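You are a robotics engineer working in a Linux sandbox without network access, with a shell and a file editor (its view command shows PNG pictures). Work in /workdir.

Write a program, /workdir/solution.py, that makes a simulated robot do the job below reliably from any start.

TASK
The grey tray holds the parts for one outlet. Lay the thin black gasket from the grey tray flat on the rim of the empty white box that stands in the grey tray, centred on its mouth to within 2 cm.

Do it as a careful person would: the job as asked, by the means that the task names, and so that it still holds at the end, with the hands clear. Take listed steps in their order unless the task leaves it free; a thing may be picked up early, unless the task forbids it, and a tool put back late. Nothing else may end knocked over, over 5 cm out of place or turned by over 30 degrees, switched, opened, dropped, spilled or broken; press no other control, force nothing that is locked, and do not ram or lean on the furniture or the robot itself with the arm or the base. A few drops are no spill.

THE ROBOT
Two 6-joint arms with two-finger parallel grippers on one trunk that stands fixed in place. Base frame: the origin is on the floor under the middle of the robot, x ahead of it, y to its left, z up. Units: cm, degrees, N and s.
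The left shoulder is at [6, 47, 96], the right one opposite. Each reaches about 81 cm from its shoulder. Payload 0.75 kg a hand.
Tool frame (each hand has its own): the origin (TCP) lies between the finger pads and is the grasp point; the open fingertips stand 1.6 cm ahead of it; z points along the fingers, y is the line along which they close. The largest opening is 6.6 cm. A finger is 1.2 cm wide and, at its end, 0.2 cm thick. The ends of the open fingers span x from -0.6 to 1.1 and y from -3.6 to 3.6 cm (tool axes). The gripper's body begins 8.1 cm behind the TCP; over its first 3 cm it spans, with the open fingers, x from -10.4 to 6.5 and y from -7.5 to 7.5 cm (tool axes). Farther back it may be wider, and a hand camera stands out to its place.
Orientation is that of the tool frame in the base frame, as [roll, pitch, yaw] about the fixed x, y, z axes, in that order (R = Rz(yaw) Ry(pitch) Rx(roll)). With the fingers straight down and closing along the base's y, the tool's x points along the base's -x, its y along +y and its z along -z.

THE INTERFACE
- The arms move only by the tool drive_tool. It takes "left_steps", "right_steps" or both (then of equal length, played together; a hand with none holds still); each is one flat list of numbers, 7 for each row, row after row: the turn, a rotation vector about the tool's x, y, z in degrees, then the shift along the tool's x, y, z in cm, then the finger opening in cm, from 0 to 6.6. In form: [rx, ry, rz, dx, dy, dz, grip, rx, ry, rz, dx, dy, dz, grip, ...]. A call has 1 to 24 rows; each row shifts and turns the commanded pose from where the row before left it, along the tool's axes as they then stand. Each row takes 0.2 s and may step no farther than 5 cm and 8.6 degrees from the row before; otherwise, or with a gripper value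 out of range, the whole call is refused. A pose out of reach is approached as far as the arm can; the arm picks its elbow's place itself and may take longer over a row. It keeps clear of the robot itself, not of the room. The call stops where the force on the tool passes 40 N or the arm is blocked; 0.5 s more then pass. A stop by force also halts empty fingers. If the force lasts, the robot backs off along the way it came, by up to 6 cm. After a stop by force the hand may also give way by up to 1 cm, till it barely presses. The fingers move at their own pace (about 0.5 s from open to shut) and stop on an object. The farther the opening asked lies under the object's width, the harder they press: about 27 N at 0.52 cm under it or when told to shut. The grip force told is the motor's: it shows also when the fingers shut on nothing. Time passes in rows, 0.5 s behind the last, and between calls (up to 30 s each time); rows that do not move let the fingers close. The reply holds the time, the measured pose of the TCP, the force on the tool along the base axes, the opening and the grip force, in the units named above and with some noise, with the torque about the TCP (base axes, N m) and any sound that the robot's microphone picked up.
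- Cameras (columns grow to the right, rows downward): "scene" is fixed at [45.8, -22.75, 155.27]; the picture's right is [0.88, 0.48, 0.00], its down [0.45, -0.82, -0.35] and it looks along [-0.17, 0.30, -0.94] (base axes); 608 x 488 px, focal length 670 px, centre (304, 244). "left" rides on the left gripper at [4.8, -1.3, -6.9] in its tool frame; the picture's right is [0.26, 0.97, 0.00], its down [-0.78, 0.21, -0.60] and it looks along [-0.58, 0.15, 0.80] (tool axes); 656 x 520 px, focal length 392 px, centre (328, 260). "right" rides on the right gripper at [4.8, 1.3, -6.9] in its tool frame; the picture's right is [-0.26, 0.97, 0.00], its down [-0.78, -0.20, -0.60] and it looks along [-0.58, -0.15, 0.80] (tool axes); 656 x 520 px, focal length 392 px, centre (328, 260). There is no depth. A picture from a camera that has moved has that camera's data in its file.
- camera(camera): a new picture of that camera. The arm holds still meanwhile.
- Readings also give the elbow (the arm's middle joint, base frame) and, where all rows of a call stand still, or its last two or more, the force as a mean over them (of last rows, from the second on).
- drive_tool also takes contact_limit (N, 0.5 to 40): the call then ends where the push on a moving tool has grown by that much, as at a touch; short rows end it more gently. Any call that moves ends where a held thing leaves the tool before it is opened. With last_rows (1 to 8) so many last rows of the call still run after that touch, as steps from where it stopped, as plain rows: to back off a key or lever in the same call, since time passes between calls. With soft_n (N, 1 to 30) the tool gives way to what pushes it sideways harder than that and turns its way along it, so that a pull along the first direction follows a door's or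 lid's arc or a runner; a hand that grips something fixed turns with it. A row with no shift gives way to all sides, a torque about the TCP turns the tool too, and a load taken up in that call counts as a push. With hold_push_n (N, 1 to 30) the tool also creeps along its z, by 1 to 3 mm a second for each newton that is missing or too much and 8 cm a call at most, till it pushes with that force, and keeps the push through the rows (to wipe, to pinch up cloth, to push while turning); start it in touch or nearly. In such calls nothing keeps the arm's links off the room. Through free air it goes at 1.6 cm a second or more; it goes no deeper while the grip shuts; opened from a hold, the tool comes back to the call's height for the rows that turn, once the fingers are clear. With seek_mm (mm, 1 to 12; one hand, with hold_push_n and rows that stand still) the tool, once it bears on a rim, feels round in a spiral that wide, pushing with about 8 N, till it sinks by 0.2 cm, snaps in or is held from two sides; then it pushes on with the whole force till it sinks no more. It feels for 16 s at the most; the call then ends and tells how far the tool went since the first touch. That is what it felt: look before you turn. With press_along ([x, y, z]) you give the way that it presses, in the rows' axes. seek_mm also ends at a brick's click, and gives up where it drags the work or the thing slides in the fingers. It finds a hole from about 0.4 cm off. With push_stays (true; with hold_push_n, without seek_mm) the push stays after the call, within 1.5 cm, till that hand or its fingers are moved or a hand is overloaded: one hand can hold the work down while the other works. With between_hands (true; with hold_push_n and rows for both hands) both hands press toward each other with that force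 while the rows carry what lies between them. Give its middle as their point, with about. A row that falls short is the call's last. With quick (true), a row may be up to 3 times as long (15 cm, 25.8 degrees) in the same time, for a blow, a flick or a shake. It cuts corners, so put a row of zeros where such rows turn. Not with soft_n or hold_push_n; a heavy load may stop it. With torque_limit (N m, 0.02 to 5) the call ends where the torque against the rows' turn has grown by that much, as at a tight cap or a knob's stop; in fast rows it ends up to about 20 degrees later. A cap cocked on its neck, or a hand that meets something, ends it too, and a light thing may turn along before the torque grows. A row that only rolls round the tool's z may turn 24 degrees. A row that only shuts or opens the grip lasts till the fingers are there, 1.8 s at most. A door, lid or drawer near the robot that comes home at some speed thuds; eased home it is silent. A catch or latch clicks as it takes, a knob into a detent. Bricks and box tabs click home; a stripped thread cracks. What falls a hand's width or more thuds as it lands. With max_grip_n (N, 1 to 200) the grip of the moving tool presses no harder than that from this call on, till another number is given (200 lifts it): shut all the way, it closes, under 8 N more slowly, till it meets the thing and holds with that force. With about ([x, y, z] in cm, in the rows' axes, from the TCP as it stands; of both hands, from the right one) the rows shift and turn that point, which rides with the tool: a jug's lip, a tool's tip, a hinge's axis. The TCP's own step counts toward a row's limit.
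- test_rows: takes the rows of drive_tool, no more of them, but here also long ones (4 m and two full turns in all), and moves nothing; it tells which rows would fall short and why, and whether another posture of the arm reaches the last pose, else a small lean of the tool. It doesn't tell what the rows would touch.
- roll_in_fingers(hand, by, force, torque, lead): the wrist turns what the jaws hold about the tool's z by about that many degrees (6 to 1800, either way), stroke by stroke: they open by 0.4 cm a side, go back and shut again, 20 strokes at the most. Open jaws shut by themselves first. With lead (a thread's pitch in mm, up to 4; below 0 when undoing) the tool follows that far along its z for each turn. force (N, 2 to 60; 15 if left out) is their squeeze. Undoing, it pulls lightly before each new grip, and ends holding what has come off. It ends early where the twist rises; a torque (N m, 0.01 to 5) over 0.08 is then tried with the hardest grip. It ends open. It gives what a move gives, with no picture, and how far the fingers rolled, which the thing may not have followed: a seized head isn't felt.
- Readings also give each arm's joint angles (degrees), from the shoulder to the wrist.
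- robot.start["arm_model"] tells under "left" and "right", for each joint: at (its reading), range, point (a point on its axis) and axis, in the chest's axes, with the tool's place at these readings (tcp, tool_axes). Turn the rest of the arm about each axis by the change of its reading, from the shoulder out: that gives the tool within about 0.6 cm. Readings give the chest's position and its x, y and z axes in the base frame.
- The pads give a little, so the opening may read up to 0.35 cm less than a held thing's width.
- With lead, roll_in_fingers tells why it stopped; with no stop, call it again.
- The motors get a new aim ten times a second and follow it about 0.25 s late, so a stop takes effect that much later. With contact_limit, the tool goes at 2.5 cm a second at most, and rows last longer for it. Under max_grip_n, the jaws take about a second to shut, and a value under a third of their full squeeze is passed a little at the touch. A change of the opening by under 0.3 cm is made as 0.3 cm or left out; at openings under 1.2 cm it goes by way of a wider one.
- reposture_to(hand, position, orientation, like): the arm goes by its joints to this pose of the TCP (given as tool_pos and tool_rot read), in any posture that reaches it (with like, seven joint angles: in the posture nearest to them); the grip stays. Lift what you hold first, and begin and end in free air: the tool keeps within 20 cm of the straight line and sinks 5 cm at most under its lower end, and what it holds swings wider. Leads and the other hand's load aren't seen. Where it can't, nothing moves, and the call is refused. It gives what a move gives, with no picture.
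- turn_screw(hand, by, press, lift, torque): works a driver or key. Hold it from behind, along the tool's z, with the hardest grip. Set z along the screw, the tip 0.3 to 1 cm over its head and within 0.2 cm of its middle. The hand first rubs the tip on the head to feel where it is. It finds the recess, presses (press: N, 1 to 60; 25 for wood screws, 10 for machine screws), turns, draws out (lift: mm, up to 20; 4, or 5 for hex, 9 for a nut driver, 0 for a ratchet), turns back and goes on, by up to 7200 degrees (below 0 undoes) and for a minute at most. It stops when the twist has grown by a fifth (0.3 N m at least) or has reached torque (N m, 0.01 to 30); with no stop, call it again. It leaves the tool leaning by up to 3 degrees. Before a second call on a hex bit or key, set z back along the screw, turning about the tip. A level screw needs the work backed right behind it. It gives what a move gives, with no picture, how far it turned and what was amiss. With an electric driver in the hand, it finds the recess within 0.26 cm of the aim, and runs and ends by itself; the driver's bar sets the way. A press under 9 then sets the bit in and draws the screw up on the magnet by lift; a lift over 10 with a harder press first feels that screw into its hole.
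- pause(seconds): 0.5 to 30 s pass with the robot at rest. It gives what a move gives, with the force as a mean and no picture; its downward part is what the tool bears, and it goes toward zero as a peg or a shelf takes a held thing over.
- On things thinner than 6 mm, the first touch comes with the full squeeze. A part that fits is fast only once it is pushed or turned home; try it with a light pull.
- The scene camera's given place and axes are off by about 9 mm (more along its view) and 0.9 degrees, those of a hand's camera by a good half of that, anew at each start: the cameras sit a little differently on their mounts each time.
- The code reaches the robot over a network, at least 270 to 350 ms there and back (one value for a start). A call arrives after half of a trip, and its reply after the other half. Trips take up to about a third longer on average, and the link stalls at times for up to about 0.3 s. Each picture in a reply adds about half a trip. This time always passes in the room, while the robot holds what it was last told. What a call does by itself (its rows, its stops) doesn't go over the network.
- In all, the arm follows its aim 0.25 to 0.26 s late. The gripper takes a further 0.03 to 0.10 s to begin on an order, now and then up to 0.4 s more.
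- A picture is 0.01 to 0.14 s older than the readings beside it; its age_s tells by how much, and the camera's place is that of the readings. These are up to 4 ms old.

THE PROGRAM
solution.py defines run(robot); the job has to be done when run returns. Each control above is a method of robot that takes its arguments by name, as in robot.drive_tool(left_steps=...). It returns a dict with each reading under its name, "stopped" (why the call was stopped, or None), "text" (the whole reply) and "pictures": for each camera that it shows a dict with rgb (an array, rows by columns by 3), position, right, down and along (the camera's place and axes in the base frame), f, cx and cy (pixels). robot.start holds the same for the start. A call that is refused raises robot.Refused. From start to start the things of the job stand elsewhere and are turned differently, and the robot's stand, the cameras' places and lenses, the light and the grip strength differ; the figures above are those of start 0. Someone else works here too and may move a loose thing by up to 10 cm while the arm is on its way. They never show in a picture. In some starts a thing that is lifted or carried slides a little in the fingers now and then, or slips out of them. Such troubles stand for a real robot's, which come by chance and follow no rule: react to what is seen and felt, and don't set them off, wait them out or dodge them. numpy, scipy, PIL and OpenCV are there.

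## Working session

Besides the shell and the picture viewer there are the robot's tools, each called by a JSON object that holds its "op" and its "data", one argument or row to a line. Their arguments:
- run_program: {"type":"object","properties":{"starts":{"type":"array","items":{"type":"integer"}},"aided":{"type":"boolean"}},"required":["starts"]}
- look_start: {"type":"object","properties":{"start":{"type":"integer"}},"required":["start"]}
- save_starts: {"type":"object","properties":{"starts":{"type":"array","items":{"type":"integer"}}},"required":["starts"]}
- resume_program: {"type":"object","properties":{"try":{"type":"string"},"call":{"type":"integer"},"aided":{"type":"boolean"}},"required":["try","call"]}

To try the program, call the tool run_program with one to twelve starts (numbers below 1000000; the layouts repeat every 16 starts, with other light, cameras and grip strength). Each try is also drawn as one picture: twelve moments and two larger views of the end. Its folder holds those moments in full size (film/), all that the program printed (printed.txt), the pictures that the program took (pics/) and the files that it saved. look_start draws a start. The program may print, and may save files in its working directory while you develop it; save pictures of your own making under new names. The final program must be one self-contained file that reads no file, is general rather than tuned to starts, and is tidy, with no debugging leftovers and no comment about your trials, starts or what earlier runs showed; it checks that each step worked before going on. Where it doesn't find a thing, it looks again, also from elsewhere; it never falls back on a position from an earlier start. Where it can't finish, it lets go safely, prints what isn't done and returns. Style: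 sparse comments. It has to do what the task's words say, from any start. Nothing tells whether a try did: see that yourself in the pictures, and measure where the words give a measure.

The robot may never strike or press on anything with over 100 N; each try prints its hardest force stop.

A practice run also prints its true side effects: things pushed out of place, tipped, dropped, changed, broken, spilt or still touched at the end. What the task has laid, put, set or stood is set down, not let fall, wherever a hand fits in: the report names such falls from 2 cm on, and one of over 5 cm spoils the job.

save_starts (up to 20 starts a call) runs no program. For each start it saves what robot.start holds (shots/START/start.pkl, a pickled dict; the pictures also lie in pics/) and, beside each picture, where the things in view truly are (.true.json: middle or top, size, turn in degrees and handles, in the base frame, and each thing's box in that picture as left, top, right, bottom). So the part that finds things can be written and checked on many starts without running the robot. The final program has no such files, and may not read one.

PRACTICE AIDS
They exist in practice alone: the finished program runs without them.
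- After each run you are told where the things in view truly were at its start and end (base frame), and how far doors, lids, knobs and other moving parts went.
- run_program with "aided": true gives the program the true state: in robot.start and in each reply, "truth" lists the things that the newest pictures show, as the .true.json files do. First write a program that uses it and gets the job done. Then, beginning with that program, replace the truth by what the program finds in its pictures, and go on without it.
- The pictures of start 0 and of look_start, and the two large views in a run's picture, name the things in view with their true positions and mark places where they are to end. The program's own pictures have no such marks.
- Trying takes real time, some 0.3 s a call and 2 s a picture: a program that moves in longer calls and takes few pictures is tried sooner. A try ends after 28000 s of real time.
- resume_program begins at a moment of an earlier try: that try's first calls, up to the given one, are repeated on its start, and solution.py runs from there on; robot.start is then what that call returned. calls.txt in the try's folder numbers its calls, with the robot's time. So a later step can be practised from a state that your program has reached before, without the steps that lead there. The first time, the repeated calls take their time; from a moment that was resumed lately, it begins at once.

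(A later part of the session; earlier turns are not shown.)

```bash
cd /workdir && sed -n 1,480p main.py
```

```text
"""Lay the gasket on the rim of the white box. Units: cm, degrees; poses are 4x4 matrices."""
from collections import namedtuple
from itertools import product

import cv2
import numpy as np
from scipy.ndimage import map_coordinates
from scipy.spatial import cKDTree
from scipy.spatial.transform import Rotation

UP, LEVEL = np.array([0.0, 0.0, 1.0]), np.array([1.0, 1.0, 0.0])

# The parts
HALF, BORE, THICK = 2.5, 2.07, 0.1
MOUTH, BOSS, BOX_HEIGHT, SOCKET_HEIGHT = 2.27, 1.9, 4.2, 3.7

# The robot
JOINTS = [0, 1, 3, 4, 5, 6]
PARKED = np.array([15.0, 5.0, 85.0, 0.0, 90.0, 15.0])
SAG = np.array([0, -0.8, 0.2, 0, -0.25, 0])
DEAD_BAND = np.array([0.13, 1.2, 0.3, 0.15, 0.25, 0.2])
TIP_Z, TIP_FRONT, TIP_BACK = 1.6, 0.665, -0.335
KNUCKLE = ((1.9, -4.0), (2.9, -5.1), (2.9, -5.6), (0, -5.6))
WIDE, NARROW, SHUT = 6.6, 1.5, 0.0
WORK_AREA = np.array([38.0, 0.0, -15.0])  # middle of the space that is searched, from between the shoulders

CLEARANCE, FLAT, STEEP, ATTEMPTS = 1.3, 7, 67, 12

Fit = namedtuple("Fit", "pose match seen")
Plan = namedtuple("Plan", "cost arm hold")


class Stuck(Exception):
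    """The job can't go on."""


def rot(vector):
    return Rotation.from_rotvec(vector, degrees=True).as_matrix()


def rotvec(matrix):
    return Rotation.from_matrix(matrix).as_rotvec(degrees=True)


def frame(turn=(0, 0, 0), at=(0, 0, 0)):
    pose = np.eye(4)
    pose[:3, :3] = rot(turn) if np.ndim(turn) == 1 else turn
    pose[:3, 3] = at
    return pose


def inv(pose):
    return frame(pose[:3, :3].T, -pose[:3, :3].T @ pose[:3, 3])


def apply(pose, points):
    return np.asarray(points) @ pose[:3, :3].T + pose[:3, 3]


def unit(vectors):
    return vectors / (np.linalg.norm(vectors, axis=-1, keepdims=True) + 1e-12)


def raised(pose, height):
    return frame(at=height * UP) @ pose


def distance(a, b):
    return np.linalg.norm(a[:3, 3] - b[:3, 3])


def angle(a, b):
    return np.linalg.norm(rotvec(a[:3, :3].T @ b[:3, :3]))


def tilt(pose):
    return np.degrees(np.arccos(np.clip(pose[2, 2], -1, 1)))


def righting(normal):
    """The least turn that makes this direction vertical."""
    return rot(unit(np.cross(normal, UP)) * np.degrees(np.arccos(np.clip(unit(normal)[2], -1, 1))))


def quarters(pose):
    return [pose @ frame(90 * k * UP) for k in range(4)]


def like(pose, other):
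    """Of a square part's four equal poses, the one nearest to the other pose."""
    return min(quarters(pose), key=lambda option: angle(option, other))


# ---------------------------------------------------------------- shapes

Outline = namedtuple("Outline", "points tangents normals thickness")  # normals point from dark to bright


def arc(centre, radius, first, last, count, outward):
    angles = np.radians(first + (last - first) * (np.arange(count) + 0.5) / count)
    rays = np.c_[np.cos(angles), np.sin(angles)]
    return np.c_[np.add(centre, radius * rays), outward * rays]


def line(first, last, count, normal):
    return np.c_[np.linspace(first, last, count), np.tile(normal, (count, 1))]


def fourfold(pieces, thickness):
    quarter = np.vstack(pieces)
    turns = [pose[:3, :2].T for pose in quarters(np.eye(4))]
    points = np.vstack([quarter[:, :2] @ turn for turn in turns])
    normals = np.vstack([quarter[:, 2:] @ turn for turn in turns])
    return Outline(points, np.cross(UP, normals), normals, thickness)


GASKET = fourfold([line((HALF, -1.85), (HALF, 1.85), 16, (1, 0)), arc((1.95, 1.95), 0.55, 0, 90, 5, 1),
                   arc((0, 0), BORE, 0, 90, 16, -1), arc((BOSS, BOSS), 0.21, 0, 360, 6, -1)], THICK)
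RIM = fourfold([line((HALF, -1.95), (HALF, 1.95), 12, (-1, 0)), arc((2.05, 2.05), 0.45, 0, 90, 3, -1),
                line((MOUTH, -1.35), (MOUTH, 1.35), 12, (1, 0)), arc((BOSS, BOSS), 0.38, 180, 270, 4, -1),
                line((1.52, 1.9), (1.52, 2.12), 3, (1, 0)), line((1.9, 1.52), (2.12, 1.52), 3, (0, 1)),
                arc((BOSS, BOSS), 0.11, 0, 360, 4, 1)], 0.0)


def finger_section(back, width, side):
    """Corners of a finger this far behind its tip: inner front, inner back, outer back, outer front."""
    front, rear = TIP_FRONT + 0.201 * back, TIP_BACK - 0.35 * back
    inner, outer = side * (width / 2 + 0.096 * back), side * (width / 2 + 0.167 + 0.443 * back)
    return np.c_[[front, rear, rear, front], [inner, inner, outer, outer], np.full(4, TIP_Z - back)]


def finger_outline(width):
    points, tangents, normals = [], [], []
    for side in (-1, 1):
        tip, near, far = (finger_section(back, width, side) for back in (0, 2.5, 4))
        for first, last, normal, count in ((tip[0], tip[1], (0, -side, 0), 10), (tip[1], far[1], (0, -side, 0), 20),
                                           (tip[3], near[3], (1, 0, 0), 20)):
            points += list(np.linspace(first, last, count + 2)[1:-1])
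            tangents += [unit(last - first)] * count
            normals += [normal] * count
    return Outline(np.array(points), np.array(tangents), np.array(normals, float), 0.0)


def finger_hulls(width):
    hulls = []
    for side in (-1, 1):
        hulls.append(np.vstack([finger_section(0, width, side), finger_section(7, width, side)]))
        hulls.append(np.array([(x, side * (width / 2 + y), z) for y in (0.3, 5) for x, z in KNUCKLE]))
    return hulls


def hand_points(width):
    fingers = [finger_section(back, width, side) for side in (-1, 1) for back in np.arange(0, 7, 0.7)]
    knuckles = [(x, y, z) for x, z in KNUCKLE for y in np.linspace(-1, 1, 7) * (width / 2 + 3.5)]
    camera = product((4.0, 5.3, 6.5), (-2.5, -1.3, 0, 1.3, 2.5), (-6.3,))
    body = product((-4, 0, 4), np.linspace(-7.5, 7.5, 7), (-8.1,))
    motor = product((-10.4, -8.5, -6.5), (-2.5, 0, 2.5), (-8.1,))
    return np.vstack(fingers + [list(part) for part in (knuckles, camera, body, motor)])


# ---------------------------------------------------------------- seeing

def camera_pose(picture):
    return frame(rotvec(np.column_stack([picture["right"], picture["down"], picture["along"]])), picture["position"])


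def sample(image, pixels):
    return map_coordinates(image, [pixels[..., 1], pixels[..., 0]], order=1)


def edge_field(grey, blur):
    smooth = cv2.GaussianBlur(np.log(grey + 15), (0, 0), blur)
    dx, dy = cv2.Sobel(smooth, -1, 1, 0) / 8, cv2.Sobel(smooth, -1, 0, 1) / 8
    size = np.hypot(dx, dy) + 0.06 / blur
    return dx / size, dy / size


def correlate(field, points, normals):
    cells = np.round(points).astype(int)
    half = np.abs(cells).max()
    kernel = np.zeros((2 * half + 1, 2 * half + 1, 2), np.float32)
    np.add.at(kernel, (cells[:, 1] + half, cells[:, 0] + half), normals)
    return sum(cv2.filter2D(field[k], -1, kernel[..., k], borderType=cv2.BORDER_CONSTANT) for k in range(2))


class View:
    """One picture, in which outlines of known shape are found and measured."""

    def __init__(self, picture, pose=None):
        self.pose = camera_pose(picture) if pose is None else pose
        self.f, self.centre = picture["f"], np.array([picture["cx"], picture["cy"]]) - 0.5
        self.rgb = np.asarray(picture["rgb"], np.float32)
        self.grey = cv2.GaussianBlur(self.rgb.mean(axis=2), (0, 0), 0.7)
        self.free = np.ones(self.grey.shape, np.float32)

    @property
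    def eye(self):
        return self.pose[:3, 3]

    def project(self, points):
        local = (points - self.eye) @ self.pose[:3, :3]
        return self.f * local[..., :2] / np.maximum(local[..., 2:], 0.1) + self.centre

    def on_level(self, pixels, z):
        rays = np.c_[(pixels - self.centre) / self.f, np.ones(len(pixels))] @ self.pose[:3, :3].T
        return self.eye + rays * (z - self.eye[2]) / np.minimum(rays[:, 2:], -1e-3)

    def region(self, points):
        mask = np.zeros(self.grey.shape, np.uint8)
        return cv2.fillConvexPoly(mask, cv2.convexHull(np.round(self.project(points)).astype(np.int32)), 1)

    def hide(self, mask):
        self.free[cv2.dilate(mask, np.ones((7, 7), np.uint8)) > 0] = 0

    def hide_gasket(self, pose):
        points = apply(pose, GASKET.points)
        bore = np.linalg.norm(GASKET.points, axis=1) < BORE + 0.01
        self.hide(self.region(points) & ~self.region(points[bore]))

    def hide_box(self, rim, gasket):
        """Hide the box where it can stand in front of the gasket."""
        if apply(gasket, GASKET.points)[:, 2].max() < rim[2, 3] - BOX_HEIGHT + 1.5:
            top = apply(rim, RIM.points)
            self.hide(self.region(np.vstack([top, top - BOX_HEIGHT * UP])))

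    def colour(self, points):
        pixels = self.project(points)
        pixels = pixels[sample(self.free, pixels) > 0.99]
        if not len(pixels):
            return np.ones(3)
        return np.array([np.median(sample(self.rgb[..., k], pixels)) for k in range(3)]) + 1

    def edges(self, outline, pose):
        """Points, pixels and crosswise directions of an outline in one pose or in many."""
        turn = np.swapaxes(pose[..., :3, :3], -1, -2)
        points, normals = outline.points @ turn + pose[..., None, :3, 3], outline.normals @ turn
        facing = np.sign(np.sum(normals * (self.eye - points), axis=-1, keepdims=True))
        points = points - facing * outline.thickness / 2 * pose[..., None, :3, 2]
        pixels = self.project(points)
        across = unit((self.project(points + 0.01 * outline.tangents @ turn) - pixels)[..., ::-1] * [-1, 1])
        outward = np.sum(across * (self.project(points + 0.01 * normals) - pixels), axis=-1, keepdims=True)
        return points, pixels, across * np.sign(outward)

    def offsets(self, pixels, across, reach):
        """How far across from each pixel the nearest dark-to-bright edge lies."""
        steps = np.arange(-reach - 1, reach + 1.01, 0.5)
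        grid = pixels[:, None] + steps[None, :, None] * across[:, None]
        profile, free = sample(self.grey, grid), sample(self.free, grid) > 0.99
        slope = (profile[:, 2:] - profile[:, :-2]) * (free[:, 2:] & free[:, :-2])
        steps, middle = steps[2:-2], slope[:, 1:-1]
        peaks = (middle >= slope[:, 2:]) & (middle >= slope[:, :-2]) & (middle > 1.8)
        best = np.argmax(peaks * np.sqrt(np.abs(middle)) * np.exp(-0.7 * (steps / reach) ** 2), axis=1)
        rows = np.arange(len(pixels))
        before, peak, after = (slope[rows, best + k] for k in range(3))
        offset = steps[best] + 0.25 * (after - before) / np.maximum(2 * peak - before - after, 1e-3)
        visible = free[:, free.shape[1] // 2]
        return offset, peaks[rows, best] & visible, visible

    def fit(self, outline, guess, spread):
        """Robust fit of a pose, and of the edges' bloom, within about spread (3 shifts, 3 turns) of the guess."""
        state, pose = np.zeros(7), guess
        prior = np.diag(1 / np.r_[spread, 0.3] ** 2)
        first = np.clip(0.25 * self.f / np.linalg.norm(apply(guess, outline.points[0]) - self.eye), 2.5, 8)
        for reach in np.round(2 * np.r_[np.geomspace(first, 2, 6), 2, 2]) / 2:
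            points, pixels, across = self.edges(outline, pose)
            offset, found, visible = self.offsets(pixels, across, reach)
            motions = list(np.eye(3)) + [np.radians(np.cross(axis, points - pose[:3, 3])) for axis in np.eye(3)]
            rates = [np.sum((self.project(points + 0.01 * m) - pixels) * across, axis=1) / 0.01 for m in motions]
            jacobian = np.column_stack(rates + [np.ones(len(points))])
            miss, step = np.where(found, offset - state[6], 0), np.zeros(7)
            for scale in (reach / 2, reach / 3, reach / 4):
                weighted = jacobian.T * found / (1 + ((miss - jacobian @ step) / scale) ** 2) ** 2 / (reach / 3) ** 2
                step = np.linalg.solve(weighted @ jacobian + prior, weighted @ miss - prior @ state)
            state += step
            pose = frame(rot(state[3:6]) @ guess[:3, :3], guess[:3, 3] + state[:3])
        good = found & (np.abs(miss - jacobian @ step) < 0.8)
        offset, flipped, _ = self.offsets(pixels, -across, 2)  # against a still darker ground an edge flips
        credit = np.maximum(good, 0.7 * (flipped & (np.abs(offset) < 0.8)))
        return Fit(pose, credit.sum() / max(visible.sum(), 1), visible.mean())

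    def best_fits(self, outline, guesses, spread, match, seen):
        fits = [self.fit(outline, guess, spread) for guess in guesses]
        fits = [fit for fit in fits if fit.match >= match and fit.seen >= seen]
        return sorted(fits, key=lambda fit: -(fit.match - 0.3) * fit.seen)

    def likeliest(self, outline, poses, count):
        """The poses that the picture's edges agree with best."""
        _, pixels, across = self.edges(outline, poses)
        field = np.stack([sample(part * self.free, pixels) for part in edge_field(self.grey, 2.5)], axis=-1)
        return poses[np.argsort(-np.sum(field * across, axis=(1, 2)))[:count]]

    def scan(self, outline, plane, span, lifts=(0,), count=3):
        """Likely poses of a square part within span of a plane's origin: count of them for each lift off the plane."""
        cell = 0.12
        ticks = np.arange(-span, span, cell)
        grid = np.stack(np.meshgrid(ticks, ticks), axis=-1) @ plane[:3, :2].T + plane[:3, 3]
        pixels = self.project(grid).astype(np.float32)
        blur = 0.4 * cell * self.f / distance(plane, self.pose)
        flat = cv2.remap(cv2.GaussianBlur(self.grey, (0, 0), blur), pixels, None, cv2.INTER_LINEAR)
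        free = cv2.erode(cv2.remap(self.free, pixels, None, cv2.INTER_NEAREST), np.ones((3, 3), np.uint8))
        field = [part * free for part in edge_field(flat, 0.8)]
        height = (self.eye - plane[:3, 3]) @ plane[:3, 2]
        turns, poses = rot(np.outer(range(0, 90, 6), UP)), []
        for scale in height / (height - np.array(lifts)):
            scores = np.array([correlate(field, scale / cell * outline.points @ turn[:2].T, outline.normals @ turn[:2].T)
                               for turn in turns])
            best = scores.max(axis=0)
            for _ in range(count):
                row, column = np.unravel_index(best.argmax(), best.shape)
                turn = turns[scores[:, row, column].argmax()]
                poses.append(frame(plane[:3, :3] @ turn, self.eye + (grid[row, column] - self.eye) / scale))
                cv2.circle(best, (int(column), int(row)), 8, 0, -1)
        return poses

    def find_rim(self, near, span, lifts, seen=0.6):
        """The rim of an open white box that doesn't stand in a carton."""
        guesses = self.scan(RIM, frame(at=near), span, lifts)
        for fit in self.best_fits(RIM, guesses, (1, 1, 3, 4, 4, 8), 0.72, seen):
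            white = self.colour(apply(fit.pose, RIM.points + 0.1 * RIM.normals))
            ground = self.colour(apply(fit.pose, 4.3 * unit(RIM.points) - BOX_HEIGHT * UP))
            if warmth(ground) < warmth(white) + 0.2:
                return fit.pose
        return None

    def find_gasket(self, near, span, lifts):
        """A gasket that lies about level, and not in a carton."""
        guesses = self.scan(GASKET, frame(at=near), span, lifts)
        for fit in self.best_fits(GASKET, guesses, (1, 1, 3, 8, 8, 8), 0.7, 0.5):
            if warmth(self.colour(apply(fit.pose, 1.4 * unit(GASKET.points)))) < 0.35:
                return fit.pose
        return None

    def find_leaning_gasket(self, near):
        guesses = []
        for slope, heading in product((28, 48, 66, 83), range(0, 360, 20)):
            turn = rot(heading * UP) @ rot([slope, 0, 0])
            if unit(self.eye - near) @ turn[:, 2] > 0.35:
                for offset in np.arange(-4, 4, 0.07 * (self.eye - near) @ turn[:, 2]):
                    guesses += self.scan(GASKET, frame(turn, near + offset * turn[:, 2]), 7.5, count=1)
        spread = (1, 1, 2, 12, 12, 12)
        guesses = [self.fit(GASKET, guess, spread).pose for guess in self.likeliest(GASKET, np.array(guesses), 60)]
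        fits = self.best_fits(GASKET, guesses, spread, 0.72, 0.7)
        return fits[0].pose if fits else None

    def blue_spots(self, z):
        red, green, blue = cv2.GaussianBlur(self.rgb, (0, 0), 1.5).transpose(2, 0, 1)
        rows, columns = np.nonzero((blue > 1.4 * np.maximum(red, green) + 8)[::3, ::3])
        return self.on_level(3.0 * np.c_[columns, rows], z)

    def clutter_spots(self, gasket, floor):
        """Edges on the floor around the gasket: tray wall, screws and the like."""
        mask = (np.hypot(*edge_field(self.grey, 1.5)) > 0.5) & (self.free > 0)
        mask &= self.region(apply(gasket, 1.13 * GASKET.points)) == 0
        rows, columns = np.nonzero(mask[::2, ::2])
        return self.on_level(2.0 * np.c_[columns, rows], floor + 0.45)


def warmth(colour):
    return np.log(colour[0] / colour[2])


# ---------------------------------------------------------------- moving

class Chain:
    """Kinematics of one arm."""

    def __init__(self, start, hand):
        model = start["arm_model"][hand]
        chest = frame(rotvec(np.array(start["chest axes"]).T), start["chest position"])
        self.home = np.array(model["at"])[JOINTS]
        self.limits = np.array(model["range"])[JOINTS]
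        self.points = apply(chest, model["point"])[JOINTS]
        self.axes = unit(np.array(model["axis"])[JOINTS] @ chest[:3, :3].T)
        self.tool = chest @ frame(rotvec(np.array(model["tool_axes"]).T), model["tcp"])
        self.shoulder, self.wrist = self.points[1], apply(inv(self.tool), self.points[4])
        self.length = np.linalg.norm(self.points[[1, 4]] - self.points[2], axis=1).sum()

    def forward(self, angles):
        pose, points, axes = np.eye(4), [], []
        for turn, point, axis in zip(rot(self.axes * (angles - self.home)[:, None]), self.points, self.axes):
            points.append(apply(pose, point))
            axes.append(pose[:3, :3] @ axis)
            pose = pose @ frame(turn, point - turn @ point)
        return pose @ self.tool, np.array(points), np.array(axes)

    def spare_reach(self, pose):
        return self.length - np.linalg.norm(apply(pose, self.wrist) - self.shoulder)

    def solve(self, goal, seed):
        if self.spare_reach(goal) < 0.1:
            return None
        angles = np.array(seed, float)
        pose, _, axes = self.forward(angles)
        angles[5] += rotvec(goal[:3, :3] @ pose[:3, :3].T) @ axes[5]
        for _ in range(40):
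            pose, points, axes = self.forward(angles)
            miss = np.r_[goal[:3, 3] - pose[:3, 3], 0.3 * rotvec(goal[:3, :3] @ pose[:3, :3].T)]
            if np.abs(miss).max() < 2e-3:
                return (angles + 180) % 360 - 180
            jacobian = np.hstack([np.radians(np.cross(axes, pose[:3, 3] - points)), 0.3 * axes]).T
            step = np.linalg.solve(jacobian.T @ jacobian + 1e-5 * np.eye(6), jacobian.T @ miss)
            angles += step * min(1.0, 15 / np.abs(step).max())
        return None


class Arm:
    """One arm and its camera. Its poses are the readings, turned by the correction that the pictures give."""

    def __init__(self, robot, hand):
        self.robot, self.hand = robot, hand
        self.chain = Chain(robot.start, hand)
        self.correction = np.eye(3)
        self.read(robot.start)
        self.command = self.reading
        self.mount = inv(self.reading) @ camera_pose(robot.start["pictures"][hand])
        self.calibrated = False
        self.sag = SAG.copy()  # the command has to lead a joint by its sag +- its dead band

    def read(self, reply):
        turn = Rotation.from_euler("xyz", reply[self.hand + "_tool_rot"], degrees=True)
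        self.reading = frame(turn.as_matrix(), reply[self.hand + "_tool_pos"])
        self.width = reply[self.hand + "_grip_width"]
        told = np.array(reply[self.hand + "_joint angles"])[JOINTS]
        solved = self.chain.solve(self.reading, told)
        self.angles = told if solved is None else solved

    @property
    def pose(self):
        return frame(self.correction @ self.reading[:3, :3], self.reading[:3, 3])

    @property
    def holding(self):
        return 0.15 < self.width < 0.75

    def angles_for(self, goal):
        angles = self.chain.solve(frame(self.correction.T @ goal[:3, :3], goal[:3, 3]), self.chain.home)
        low, high = self.chain.limits.T
        if angles is None or (angles < low + 4).any() or (angles > high - 4).any() or angles[2] < 28:
            return None
        return angles

    def strain(self, goal, start=None, easy_roll=70):
        """Cost of a pose: a stretched arm reads its own friction as a force, and joints need room for corrections."""
        angles = self.angles_for(goal)
        if angles is None:
            return np.inf
        roll = 0 if start is None else angles[5] - start[5]
        return (max(0, 64 - angles[2]) / 9) ** 2 + (max(0, abs(angles[5]) - 150) / 8) ** 2 + (roll / easy_roll) ** 2

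    def dip(self, start, goal, points):
        """How far the lowest of these points on the tool sinks, between two poses, under its height at either."""
        ends = [self.angles_for(pose) for pose in (start, goal)]
        if any(angles is None for angles in ends):
            return 0
        heights = [apply(self.chain.forward(angles)[0], points)[:, 2].min() for angles in np.linspace(*ends, 11)]
        return min(heights[0], heights[-1]) - min(heights)

    def drive(self, poses, grip):
        rows, last = [], self.command
        for pose in poses:
            step = inv(last) @ pose
            rows += [*rotvec(step[:3, :3]), *step[:3, 3], grip]
            last = pose
        try:
            reply = self.robot.drive_tool(**{self.hand + "_steps": [float(value) for value in rows]})
        except self.robot.Refused:
            return False
        self.read(reply)
        whole = not reply["stopped"] and "out of reach" not in reply["text"]
        self.command = last if whole else self.reading
        return whole

    def rest(self, grip, press=0):
        """Set the fingers, with the command eased to where the hand is or, by press, below that."""
        self.drive([raised(self.chain.forward(self.angles + self.sag)[0], -press)] * 3, grip)

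    def swing(self, goal, grip, pace, touching=False):
        """Go to these joint angles: take up each joint's dead band, travel, then slacken so that nothing creeps."""
        for _ in range(8):
            travel = goal - self.angles
```

```bash
cd /workdir && sed -n 480,960p main.py
```

```text
            travel = goal - self.angles
            turning = max(abs(travel[[0, 3, 5]]).sum(), abs(travel).max())
            rows = max(distance(self.chain.forward(goal)[0], self.reading) / pace, turning / min(4.5, 6 * pace), 3)
            share = min(1.0, 20 / rows)
            travel, rows = share * travel, min(20, int(np.ceil(rows)))
            end, way = self.angles + travel, np.sign(travel) * (np.abs(travel) > 0.04)
            eased = np.r_[0.5 - 0.5 * np.cos(np.linspace(0, np.pi, rows + 1)), 1, 1]
            path = [self.angles + part * travel + way * DEAD_BAND for part in eased] + [end]
            if not self.drive([self.chain.forward(angles + self.sag)[0] for angles in path], grip):
                return False
            if not touching:
                self.sag += 0.45 * np.abs(way) * np.clip(end - self.angles, -1, 1)
            if share == 1:
                return True
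        return False

    def move(self, goal, grip, pace=0.5, within=0.5):
        """Go to a pose in free air, at about pace cm a row."""
        angles, stops = self.angles_for(goal), 0
        if angles is None:
            return False
        for _ in range(3):
            stops += not self.swing(angles, grip, pace)
            if stops > 1 or (grip == SHUT and not self.holding):
                return False
            if distance(self.pose, goal) < within and angle(self.pose, goal) < 4:
                return True
            pace /= 2
        return distance(self.pose, goal) < within + 0.5

    def touch(self, goal, grip):
        """Ease toward a pose that lies at or beyond a surface."""
        angles = self.angles_for(goal)
        return angles is not None and self.swing(angles, grip, 0.15, touching=True)

    def rise(self, z, grip):
        """Lift the TCP to this height, drawing it toward the shoulder where the reach asks for that."""
        pose = self.pose
        inward = unit((self.chain.shoulder - pose[:3, 3]) * LEVEL)
        if z > pose[2, 3] + 0.3:
            goals = [frame(at=(z - pose[2, 3]) * (UP + slant * inward)) @ pose for slant in (0, 0.15, 0.3, 0.6)]
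            self.move(min(goals, key=lambda goal: max(self.strain(goal), 3)), grip, pace=0.8, within=1)

    def park(self):
        for _ in range(3):
            if np.abs(self.angles - PARKED).max() < 5 or self.swing(PARKED, WIDE, 2.5):
                return
        raise Stuck(f"the {self.hand} arm can't move aside")

    def calibrate(self, picture):
        """Find how the camera sits on the hand from the outline of the open fingers."""
        view, fingers = View(picture, self.mount), finger_outline(self.width)
        fingers = fingers._replace(points=fingers.points - view.eye)
        across, along = np.arange(-1.4, 1.41, 0.1), np.arange(-1.5, 1.51, 0.25)
        shifts = np.array([(0, 0, 0), *product(across, across, along)])
        poses = np.tile(np.eye(4), (len(shifts), 1, 1))
        poses[:, :3, 3] = apply(self.mount, shifts)
        fits = view.best_fits(fingers, view.likeliest(fingers, poses, 4), (0.5,) * 6, 0.75, 0.9)
        if fits:
            self.mount = frame(at=view.eye) @ inv(fits[0].pose) @ self.mount
            self.calibrated = True

    def view(self, picture, pose, width):
        view = View(picture, pose @ self.mount)
        for hull in finger_hulls(width):
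            view.hide(view.region(apply(pose, hull)))
        return view

    def look(self):
        picture = self.robot.camera(camera=self.hand)["pictures"][self.hand]
        if not self.calibrated:
            self.calibrate(picture)
        return self.view(picture, self.pose, self.width)

    def lookouts(self, points, side=None):
        """Unlike poses that show these points between the open fingers, from above or from a side, the best first."""
        view = self.view(self.robot.start["pictures"][self.hand], np.eye(4), WIDE)
        clear = cv2.erode(view.free, np.ones((61, 61), np.uint8), borderType=cv2.BORDER_CONSTANT, borderValue=0)
        target, ray = points.mean(axis=0), self.mount[:3, :3] @ unit(np.array([0, -0.15, 1]))
        slants = range(0, 41, 10) if side is None else (38,)
        axis = unit(np.cross(UP, self.chain.shoulder - target if side is None else side))
        options = []
        for yaw, slant in product(range(0, 360, 30), slants):
            turn = rot(slant * axis) @ rot(yaw * UP) @ rot([180, 0, 0]) @ righting(ray)
            pose = frame(turn, target - turn @ (self.mount[:3, 3] + 24 * ray))
            if tilt(pose) > 130:
                hidden = 1 - sample(clear, view.project(apply(inv(pose), points))).mean()
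                options.append((self.strain(pose, self.angles, 140) + 20 * hidden + slant / 8, pose))
        poses = []
        for cost, pose in sorted(options, key=lambda option: option[0]):
            if cost < 20 and all(angle(pose, other) > 45 for other in poses):
                poses.append(pose)
        return poses


# ---------------------------------------------------------------- the job

def tips_down(lean):
    """The tool's pose with its fingertips on the ground at the origin, closing along y."""
    turn = rot([180, 0, 0]) @ rot([0, lean, 0])
    lowest = TIP_BACK if lean > 0 else TIP_FRONT
    contact = lowest + (0.5 if lean > 0 else -0.5) * min(1, 4 / max(abs(lean), 1))
    return frame(turn, [-turn[0] @ [contact, 0, TIP_Z], 0, -turn[2] @ [lowest, 0, TIP_Z]])


def holds():
    """Poses of the tool in the gasket's frame, astride the middle of a wall."""
    for wall, yaw, lean in product(quarters(np.eye(4)), (-90, 90), range(-21, 34, 3)):
        yield wall @ frame(yaw * UP, [(HALF + BORE) / 2, 0, -THICK / 2]) @ tips_down(lean)


class Job:
    def __init__(self, robot):
        self.robot = robot
        self.arms = [Arm(robot, "left"), Arm(robot, "right")]
        self.ahead = np.mean([arm.chain.shoulder for arm in self.arms], axis=0) + WORK_AREA
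        self.arm = None
        self.rim = self.gasket = None
        self.rim_in_sight = False
        self.grasp = self.held = None  # the tool's pose as it took the gasket; the gasket's pose in the tool
        self.socket = self.clutter = np.zeros((0, 3))
        self.failed = []

    @property
    def floor(self):
        return self.rim[2, 3] - BOX_HEIGHT

    def off_box(self):
        return unit((self.gasket[:3, 3] - self.rim[:3, 3]) * LEVEL)

    def use(self, arm):
        if self.arm is not None and arm is not self.arm:
            self.clear()
        for other in self.arms:
            if other is not arm:
                other.park()
        self.arm = arm

    def clear(self):
        if self.rim is not None:
            self.arm.rise(self.rim[2, 3] + 7, WIDE if self.arm.width > 2 * NARROW else NARROW)

    def overview(self, picture):
        """Find both parts roughly with the scene camera."""
        view = View(picture)
        rim = view.find_rim(self.ahead, 30, np.arange(-8, 9, 4))
        gasket = None if rim is None else view.find_gasket(rim[:3, 3] - BOX_HEIGHT * UP, 21, (-2, 2))
        if gasket is None:
            return False
        self.rim, self.gasket = (frame(righting(pose[:3, 2]) @ pose[:3, :3], pose[:3, 3]) for pose in (rim, gasket))
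        self.gasket[:3, 3] = view.on_level(view.project(gasket[None, :3, 3]), self.floor)[0]
        self.note_obstacles(view)
        return True

    def note_obstacles(self, view):
        self.socket = view.blue_spots(self.floor + SOCKET_HEIGHT - 1)
        self.clutter = view.clutter_spots(self.gasket, self.floor)

    def survey(self, spot=None):
        """Measure both parts with the hand camera, around a spot or where they were last seen."""
        self.clear()
        if spot is None:
            points = np.vstack([apply(self.rim, RIM.points), apply(self.gasket, GASKET.points)])
            faces = sorted((face[:3, 0] for face in quarters(self.rim)), key=lambda side: -side @ self.off_box())
            above = self.arm.lookouts(points)
            poses = above[:1] + [pose for side in faces for pose in self.arm.lookouts(points, side)[:1]] + above[1:2]
        else:
            points = spot + RIM.points
            poses = self.arm.lookouts(points)[:1]
        for pose in poses:
            if self.arm.move(pose, WIDE, pace=1.6, within=3):
                view = self.arm.look()
                if self.arm.calibrated and self.measure(view, points.mean(axis=0)):
                    return True
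        return False

    def measure(self, view, near):
        steps, level = (6, near[2]) if self.rim is None else (2, self.rim[2, 3])
        rim = view.find_rim(np.r_[near[:2], level], 17, 1.2 * np.arange(-steps, steps + 1))
        if rim is not None:
            rim = self.correct(view, righting(rim[:3, 2])) @ rim
            level = rim[2, 3]
        elif self.rim is None:
            return False
        gasket = view.find_gasket(np.r_[near[:2], level], 17, np.arange(-5.3, 1.3, 1.08))
        if gasket is None and self.gasket is not None:
            gasket = view.find_leaning_gasket(np.r_[self.gasket[:2, 3], level - BOX_HEIGHT / 2])
        if gasket is None:
            self.rim = self.rim if rim is None else rim
            return False
        if rim is None:
            rim = self.rim_past(view, gasket)
        elif tilt(gasket) < 3.5:
            change = self.correct(view, self.twist(rim, gasket) @ righting(rim[:3, 2] + gasket[:3, 2]))
            rim, gasket = change @ rim, change @ gasket
        self.rim_in_sight = rim is not None
        self.rim, self.gasket = rim if self.rim_in_sight else self.rim, gasket
        self.note_obstacles(view)
        return self.rim_in_sight or self.seated()

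    def correct(self, view, turn):
        """Turn the hand's believed pose, and the view with it, about the TCP."""
        before = self.arm.pose
        self.arm.correction = turn @ self.arm.correction
        change = self.arm.pose @ inv(before)
        view.pose = change @ view.pose
        return change

    def twist(self, rim, gasket):
        """The turn about the vertical that brings both parts back to how they were seen before, if there is one."""
        if self.gasket is None:
            return np.eye(3)
        pairs = (rim, self.rim), (gasket, self.gasket)
        first, second = (rotvec(old[:3, :3] @ like(new, old)[:3, :3].T)[2] for new, old in pairs)
        return rot((first + second) / 2 * UP) if abs(first - second) < 1.5 and abs(first) < 10 else np.eye(3)

    def rim_past(self, view, gasket):
        """The rim, from the part of it that the gasket leaves in sight."""
        view.hide_gasket(gasket)
        if tilt(gasket) > FLAT or gasket[2, 3] < self.rim[2, 3] - 1.5:
            return view.find_rim(self.rim[:3, 3], 9, (-1.2, 0, 1.2), seen=0.3)
        guesses = view.scan(RIM, raised(gasket, -THICK / 2), 8)
        fits = view.best_fits(RIM, guesses, (1, 1, 0.1, 0.5, 0.5, 8), 0.7, 0.3)
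        return fits[0].pose if fits else None

    def find_parts(self):
        if self.gasket is not None and self.survey():
            return
        self.use(None)
        if self.overview(self.robot.camera(camera="scene")["pictures"]["scene"]):
            self.use(self.plan().arm)
            if self.survey():
                return
        for arm, aside, forward in product(self.arms, (4, 16), (2, -8, 12)):
            self.use(arm)
            if self.survey(self.ahead + [forward, np.sign(arm.chain.shoulder[1]) * aside, 0]):
                return
        raise Stuck("the box and the gasket can't both be found")

    def seated(self):
        """With the rim all covered, its place is known only from another posture, and so less exactly."""
        offset = self.gasket[:3, 3] - self.rim[:3, 3]
        return np.hypot(*offset[:2]) < (1.3 if self.rim_in_sight else 2) and abs(offset[2]) < 1.3 and tilt(self.gasket) < FLAT

    def best_seat(self, arm, hold, start):
        """Cost and pose of the gasket's best seat on the rim."""
        seats = quarters(raised(self.rim, THICK / 2))
        costs = [arm.strain(raised(seat @ hold, 1), start) for seat in seats]
        return min(costs), seats[int(np.argmin(costs))]

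    def plan(self):
        """Choose the arm and the hold that keep clear of the other parts and reach both places with ease."""
        ticks = np.linspace(-HALF, HALF, 21)
        box = apply(self.rim, list(product(ticks, ticks, [0])))
        columns = [(cKDTree(spots[:, :2]), self.floor + height, weight) for spots, height, weight in
                   ((box, BOX_HEIGHT, 30), (self.socket, SOCKET_HEIGHT, 30), (self.clutter, 0.8, 6)) if len(spots)]
        hand, best = hand_points(NARROW), Plan(np.inf, None, None)
        headroom = self.floor - 0.5 + np.minimum(0.4 * (TIP_Z - hand[:, 2]), 2.9)
        for hold in holds():
            tool, lean = self.gasket @ hold, np.degrees(np.arcsin(hold[2, 0]))
            points = apply(tool, hand)
            if tilt(tool) < 140 or (points[:, 2] < headroom).any():
                continue
            cost = (lean / (15 if lean > 0 else 8)) ** 2 + (max(0, 155 - tilt(tool)) / 5) ** 2
            cost += 3 * sum(distance(tool, other) < 1.5 and angle(tool, other) < 60 for other in self.failed)
            for tree, top, weight in columns:
                gap = np.hypot(tree.query(points[:, :2])[0], np.maximum(points[:, 2] - top, 0)).min()
                cost += weight * max(0, 1 - gap / 0.9) ** 2
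            for arm in self.arms:
                total = cost + 2 * (arm is not self.arm)
                if total < best.cost:
                    total += arm.strain(raised(tool, 4))
                if total < best.cost:
                    total += self.best_seat(arm, hold, arm.angles_for(raised(tool, 4)))[0]
                    best = min(best, Plan(total, arm, hold), key=lambda plan: plan.cost)
        if best.arm is None:
            raise Stuck("no arm reaches both the gasket and the box")
        return best

    def track_rim(self, view):
        guesses = view.scan(RIM, self.rim, 6, (-0.4, 0, 0.4), count=2) + [self.rim]
        fits = view.best_fits(RIM, guesses, (1, 1, 0.3, 0.5, 0.5, 8), 0.65, 0.2)
        return like(fits[0].pose, self.rim) if fits else None

    def approach(self, goal, slack):
        """Come to a pose over the gasket and measure again; False if a part isn't within slack of where it was."""
        if not self.arm.move(goal, NARROW, pace=slack - 0.4, within=0.4 * slack):
            return False
        view = self.arm.look()
        rim = self.track_rim(view)
        in_sight = sample(view.free, view.project(apply(self.rim, RIM.points))).mean()
        view.hide_box(self.rim, self.gasket)
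        guesses = view.scan(GASKET, self.gasket, 5, count=2) + [self.gasket]
        fits = view.best_fits(GASKET, guesses, (1, 1, 0.4, 1, 1, 8), 0.7, 0.25)
        if not fits or distance(fits[0].pose, self.gasket) > slack:
            return False
        self.rim = frame(at=fits[0].pose[:3, 3] - self.gasket[:3, 3]) @ self.rim
        self.gasket = like(fits[0].pose, self.gasket)
        return in_sight < 0.6 or (rim is not None and distance(rim, self.rim) < 1)

    def pick(self, hold):
        arm = self.arm
        near = self.gasket @ raised(hold, 1.5)
        if not self.approach(raised(near, max(self.rim[2, 3] + TIP_Z + 1.8 - near[2, 3], 1.5)), 1.7):
            return False
        for depth, press in ((0.5, 0.1), (0.9, 0.5)):
            if not self.approach(self.gasket @ raised(hold, 1.5), 0.8):
                return False
            if not arm.touch(self.gasket @ raised(hold, -depth), NARROW):
                return False
            arm.rest(NARROW, press)
            arm.rest(SHUT, press)
            self.grasp, self.held = arm.pose, inv(hold)
            if arm.holding and arm.move(frame(at=0.3 * self.off_box() + 1.2 * UP) @ arm.pose, SHUT, pace=0.2):
                if self.track_held(arm.look()):
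                    return True
            self.put_back()
        return False

    def track_held(self, view):
        """Measure how the gasket sits in the fingers."""
        changes = np.random.default_rng(0).normal(size=(3000, 6)) * [0.3, 0.06, 0.1, 4, 10, 5]
        changes[0] = 0
        poses = np.tile(np.eye(4), (len(changes), 1, 1))
        poses[:, :3, 3], poses[:, :3, :3] = changes[:, :3], rot(changes[:, 3:])
        poses = self.arm.pose @ frame(at=TIP_Z * UP) @ poses @ frame(at=-TIP_Z * UP) @ self.held
        fits = view.best_fits(GASKET, [poses[0], *view.likeliest(GASKET, poses, 6)], (0.5, 0.5, 0.5, 10, 10, 10), 0.55, 0.2)
        if fits:
            self.held = inv(self.arm.pose) @ fits[0].pose
        return bool(fits)

    def carry(self, gasket, **options):
        return self.arm.move(gasket @ inv(self.held), SHUT, **options)

    def sight_rim(self, seat, height):
        """Hold the gasket beside its seat, so that the camera sees the rim past it, and measure both."""
        tool = seat @ inv(self.held)
        aside = -1.3 * unit(tool[:3, 0] * LEVEL) + 0.9 * unit((tool[:3, 3] - seat[:3, 3]) * LEVEL)
        if not self.carry(frame(at=aside + height * UP) @ seat, pace=0.8):
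            return None
        view = self.arm.look()
        self.track_held(view)
        view.hide_gasket(self.arm.pose @ self.held)
        return self.track_rim(view)

    def place(self):
        arm = self.arm
        points = np.vstack([apply(self.held, GASKET.points), TIP_Z * UP])
        over = raised(arm.pose, max(0.3, self.rim[2, 3] + CLEARANCE - apply(arm.pose, points)[:, 2].min()))
        seat = self.best_seat(arm, inv(self.held), arm.angles)[1]
        dip = arm.dip(over, raised(seat @ inv(self.held), CLEARANCE), points)
        if not arm.move(raised(over, dip), SHUT, within=0.4):
            return False
        for _ in range(3):
            rim = self.sight_rim(seat, CLEARANCE + dip)
            if rim is None:
                return False
            shift, self.rim = distance(rim, self.rim), rim
            seat = like(raised(rim, THICK / 2), seat)
            if shift < 1.2:
                break
        if not self.carry(raised(seat, 0.7), pace=0.3, within=0.3):
            return False
        self.track_held(arm.look())
        if not arm.touch(raised(seat, -0.1) @ inv(self.held), SHUT) and arm.holding:
            return False
        self.let_go()
        return True

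    def let_go(self):
        arm = self.arm
        self.gasket, self.held = arm.pose @ self.held, None
        arm.rest(NARROW)
        arm.move(raised(arm.pose, 1.5), NARROW, pace=0.25, within=0.7)

    def put_back(self):
        """Set the gasket down where it was taken, unless it has slipped out."""
        arm = self.arm
        if arm.holding and distance(arm.pose, self.grasp) > 0.3:
            over = raised(self.grasp, max(arm.pose[2, 3] - self.grasp[2, 3], 1))
            if distance(over, arm.pose) > 1:
                arm.move(raised(arm.pose, 1), SHUT)
                arm.move(raised(over, 1), SHUT)
            if arm.holding and arm.move(raised(self.grasp, 1), SHUT):
                arm.touch(self.grasp, SHUT)
        self.let_go()

    def tip_flat(self):
        """Draw the top edge of a gasket that stands on edge away from what it leans on."""
        arm, points = self.arm, apply(self.gasket, GASKET.points)
        top = points[points[:, 2] > points[:, 2].max() - 0.25].mean(axis=0) - self.rim[:3, 3]
        if np.hypot(*top[:2]) < 1.5:
            raise Stuck("the gasket stands inside the box")
        normal = self.gasket[:3, 2]
        away = unit(normal * LEVEL) * np.sign(normal @ (self.off_box() if np.hypot(*top[:2]) < 4.5 else UP))
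        top[2] = max(top[2] - 0.4, 0.3)
        poses = [frame(yaw * UP, top) @ tips_down(lean) for yaw in range(0, 360, 20) for lean in (10, 25)]
        pose = min(poses, key=lambda option: arm.strain(frame(at=self.rim[:3, 3]) @ option, arm.angles, 140))
        if not arm.move(frame(at=self.rim[:3, 3] - 2 * away + 2.2 * UP) @ pose, NARROW, pace=1.2):
            return
        rim = self.track_rim(arm.look())
        if rim is not None and distance(rim, self.rim) < 2:
            self.rim = rim
            if arm.move(frame(at=rim[:3, 3] - 2 * away) @ pose, NARROW, pace=0.3, within=0.15):
                arm.touch(frame(at=rim[:3, 3] + 2.2 * away) @ pose, NARROW)

    def attempt(self):
        if tilt(self.gasket) > STEEP:
            return self.tip_flat()
        plan = self.plan()
        if plan.arm is not self.arm:
            return self.use(plan.arm)
        tool = self.gasket @ plan.hold
        if not (self.pick(plan.hold) and self.place()):
            self.failed.append(tool)
            if self.held is not None:
                self.put_back()

    def work(self):
        if self.overview(self.robot.start["pictures"]["scene"]):
            self.use(self.plan().arm)
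        self.find_parts()
        for _ in range(ATTEMPTS):
            if self.seated():
                break
            self.attempt()
            self.find_parts()
        if not self.seated():
            raise Stuck(f"{ATTEMPTS} attempts at it have failed")

    def withdraw(self):
        if self.held is not None:
            self.put_back()
        if self.arm is not None:
            self.clear()


def run(robot):
    job = Job(robot)
    try:
        job.work()
        print("Done: the gasket lies flat on the rim of the box.")
    except Stuck as trouble:
        print(f"Not done: the gasket isn't laid on the box, as {trouble}.")
    finally:
        job.withdraw()
```

```bash
cd /workdir && cat devtail.py && cat dev_pinch.py && cat ed.py && ls
```

```text
# ======== dev only
import pickle as _pk, time as _tm, functools as _ft
np.set_printoptions(precision=2, suppress=True, linewidth=200)
_EXTRA={}; _LOG=[]; _OUT=[]; _N=[0]
def _p(*a): _OUT.append(' '.join(str(x) for x in a))
def _s(p):
    if p is None: return 'None'
    e=Rotation.from_matrix(p[:3,:3]).as_euler('zyx',degrees=True)
    return f'{np.round(p[:3,3],2)}y{e[0]:.1f}t{tilt(p):.1f}'
class _Proxy:
    def __init__(s,r): s._r=r; s.start=r.start; s.Refused=r.Refused; _LOG.append(('start',{},r.start))
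    def __getattr__(s,n):
        def f(**k):
            if n=='drive_tool': k.update(_EXTRA)
            try: r=getattr(s._r,n)(**k)
            except s.Refused as e: _p('  REFUSED',e); raise
            _LOG.append((n,k,r)); _N[0]+=1
            if r.get('stopped'): _p('  STOP',r['stopped'])
            if 'out of reach' in r['text']: _p('  REACH')
            if n=='camera' and 'truth' in r: _p('  truth',[(x['name'],x.get('centre',x.get('top')),x['yaw'],x.get('tilt')) for x in r['truth'] if x['name'] in('gasket','socket box rim') and x.get('centre',x.get('top'))[0]<59])
            return r
        return f
def _wrap(c,n,fmt):
    o=getattr(c,n)
    def f(s,*a,**k):
        t=_tm.process_time(); r=o(s,*a,**k); _p(f'#{_N[0]} {n} ({_tm.process_time()-t:.1f}s)',fmt(s,a,k,r)); return r
    setattr(c,n,f)
def _sw(s,a,k,r):
    g=s.chain.forward(a[0])[0]; L=[x[2] for x in _LOG if 'time' in x[2]][-1]
    return f"{s.hand[0]} t{L['time']} q{np.round(s.angles).astype(int)} dq{s.angles-a[0]} dp{s.reading[:3,3]-g[:3,3]} F{np.linalg.norm(L[s.hand+'_force']):.0f} w{s.width}"
_wrap(Arm,'swing',_sw)
_VIEWS={}
def _bf(s,a,k,r):
    im=_VIEWS.get(_N[0])
    if im is None or im[0] is not s:
        b=(255*(s.rgb[:,:,::-1]/255)**.7).astype('u1').copy(); im=_VIEWS[_N[0]]=(s,b)
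    e=cv2.morphologyEx(s.free,cv2.MORPH_GRADIENT,np.ones((2,2)))>0; im[1][e]=(255,160,0)
    for f in r[:1]:
        for q in s.edges(a[0],f.pose)[1]: cv2.circle(im[1],tuple(int(round(c*16)) for c in np.clip(q,-999,1999)),10,(0,0,255) if a[0] is RIM else (0,255,0),-1,cv2.LINE_AA,4)
    return ('RIM' if a[0] is RIM else 'GASKET' if a[0] is GASKET else 'other')+' '+' | '.join(f'{_s(f.pose)} m{f.match:.2f} s{f.seen:.2f}' for f in r[:1])
_wrap(View,'best_fits',_bf)
_wrap(Job,'plan',lambda s,a,k,r: r and f'{r.arm.hand} cost {r.cost:.1f} lean {180-tilt(r.hold):.0f} toolx {(s.gasket@r.hold)[:3,0]} at {(s.gasket@r.hold)[:3,3]-s.gasket[:3,3]}')
for _n in ('overview','measure','approach','pick','place','put_back','tip_flat'):
    _wrap(Job,_n,lambda s,a,k,r: f'-> {r} rim {_s(s.rim)} gasket {_s(s.gasket)}'+(f' corr {rotvec(s.arm.correction)}' if s.arm else ''))
_wrap(Job,'track_held',lambda s,a,k,r: f'{r} held '+('None' if s.held is None else f'{s.held[:3,3]} n {s.held[:3,2]}'))
_MODE=None
_place=Job.place; _ST={}
def _dplace(s):
    if _MODE=='drop' and _ST.get('n',0)<_DROPS:
        _ST['n']=_ST.get('n',0)+1; g=np.random.default_rng(int(abs(s.rim[:3,3].sum())*1000)); a=s.arm
        G=a.pose@s.held; v=(G[:3,3]-s.rim[:3,3])*[1,1,0]; d=rot(g.uniform(-25,25)*UP)@unit(v)*g.uniform(2.3,2.9)
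        up=raised(G,s.rim[2,3]+1.3-apply(G,GASKET.points)[:,2].min()); s.carry(up)
        s.carry(frame(righting(G[:3,2])@G[:3,:3],s.rim[:3,3]+d+1.3*UP)); a.rest(NARROW); _p('  DROPPED at',d); return False
    return _place(s)
Job.place=_dplace
_run=run
def run(robot):
    del _LOG[:],_OUT[:]; _N[0]=0; _VIEWS.clear(); _ST.clear()
    try: _run(_Proxy(robot))
    finally:
        open('trace.txt','w').write('\n'.join(_OUT)+'\n'); _pk.dump(_LOG,open('log.pkl','wb'))
        for n,(v,im) in _VIEWS.items(): cv2.imwrite(f'ov{n:03d}.jpg',im)

def _truth(name):
    T=[x[2] for x in _LOG if x[0]=='camera'][-1]['truth']
    return ([x for x in T if x['name']==name and x.get('centre',x.get('top'))[0]<57]+[None])[0]
def _work(s):
    s.overview(s.robot.start["pictures"]["scene"]); s.use(s.plan().arm); s.find_parts(); p=s.plan()
    if p.arm is not s.arm: s.use(p.arm); s.find_parts(); p=s.plan()
    a=s.arm; hold=p.hold; g=np.random.default_rng(1); R=[]
    s.approach(raised(s.gasket@hold,5.8),1.7)
    for i in range(_CYCLES):
        depth,press,grip,mg=_VAR[i%len(_VAR)]; roll=g.uniform(-2.5,2.5)
        s.approach(s.gasket@raised(hold,1.5),1.0); t0=_truth('grey parts tray')
        h=hold@frame(at=TIP_Z*UP)@frame([roll,0,0])@frame(at=-TIP_Z*UP)
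        a.touch(s.gasket@raised(h,-depth),NARROW); e=(inv(s.gasket@h)@a.pose)[:3,3]; a.rest(mg,press); z0=a.pose[2,3]
        a.rest(grip,press); L=_LOG[-1][2]; dz=a.pose[2,3]-z0
        s.grasp,s.held=a.pose,inv(hold)
        a.swing(a.angles_for(raised(a.pose,1.0)),grip,0.2); w1=a.width; (a.rest(0) if grip>0.3 else 0); ok=s.track_held(a.look()); t1=_truth('grey parts tray'); sg=np.sign(s.held[1,3])
        dt=np.array(t1['centre'])-t0['centre'] if t0 and t1 else np.zeros(3)
        R.append(dict(v=i%len(_VAR),roll=roll*sg,e=e,ey=e[1]*sg,dz=dz,w=a.width,w1=w1,F0=[x[2] for x in _LOG if x[0]=='drive_tool'][-1][a.hand+'_grip_force'],F=L[a.hand+'_grip_force'],ok=ok,held=s.held,held0=inv(hold),tray=dt,g=_truth('gasket')))
        _pk.dump(R,open('pinch.pkl','wb'))
        if dt[2]>0.15 or not ok and R[-1]['g']['tilt'] and R[-1]['g']['centre'][2]<78.6: a.rest(NARROW); break
        a.touch(s.gasket@hold,0 if grip>0.3 else grip)
        s.held=None; a.rest(NARROW)
    s.held=None
Job.work=_work
s=open('main.py').read()
def rep(a,b):
    global s
    assert s.count(a)==1,(s.count(a),a)
    s=s.replace(a,b)
def span(a,b,t):
    global s
    i=s.index(a); j=s.index(b,i); s=s[:i]+t+s[j:]
def save(): open('main.py','w').write(s)
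an1.py
an10.py
an11.py
an2.py
an3.py
an4.py
an5.py
an6.py
an7.py
an8.py
an9.py
dev_pinch.py
devtail.py
ed.py
err.pkl
ev.py
kin.py
lead.pkl
main.py
main_v1.py
mont.py
pe.py
pics
rp.py
runs
shots
sm.py
solution.py
start0
t_plan.py
t_scene.py
tr.py
vis.py
```

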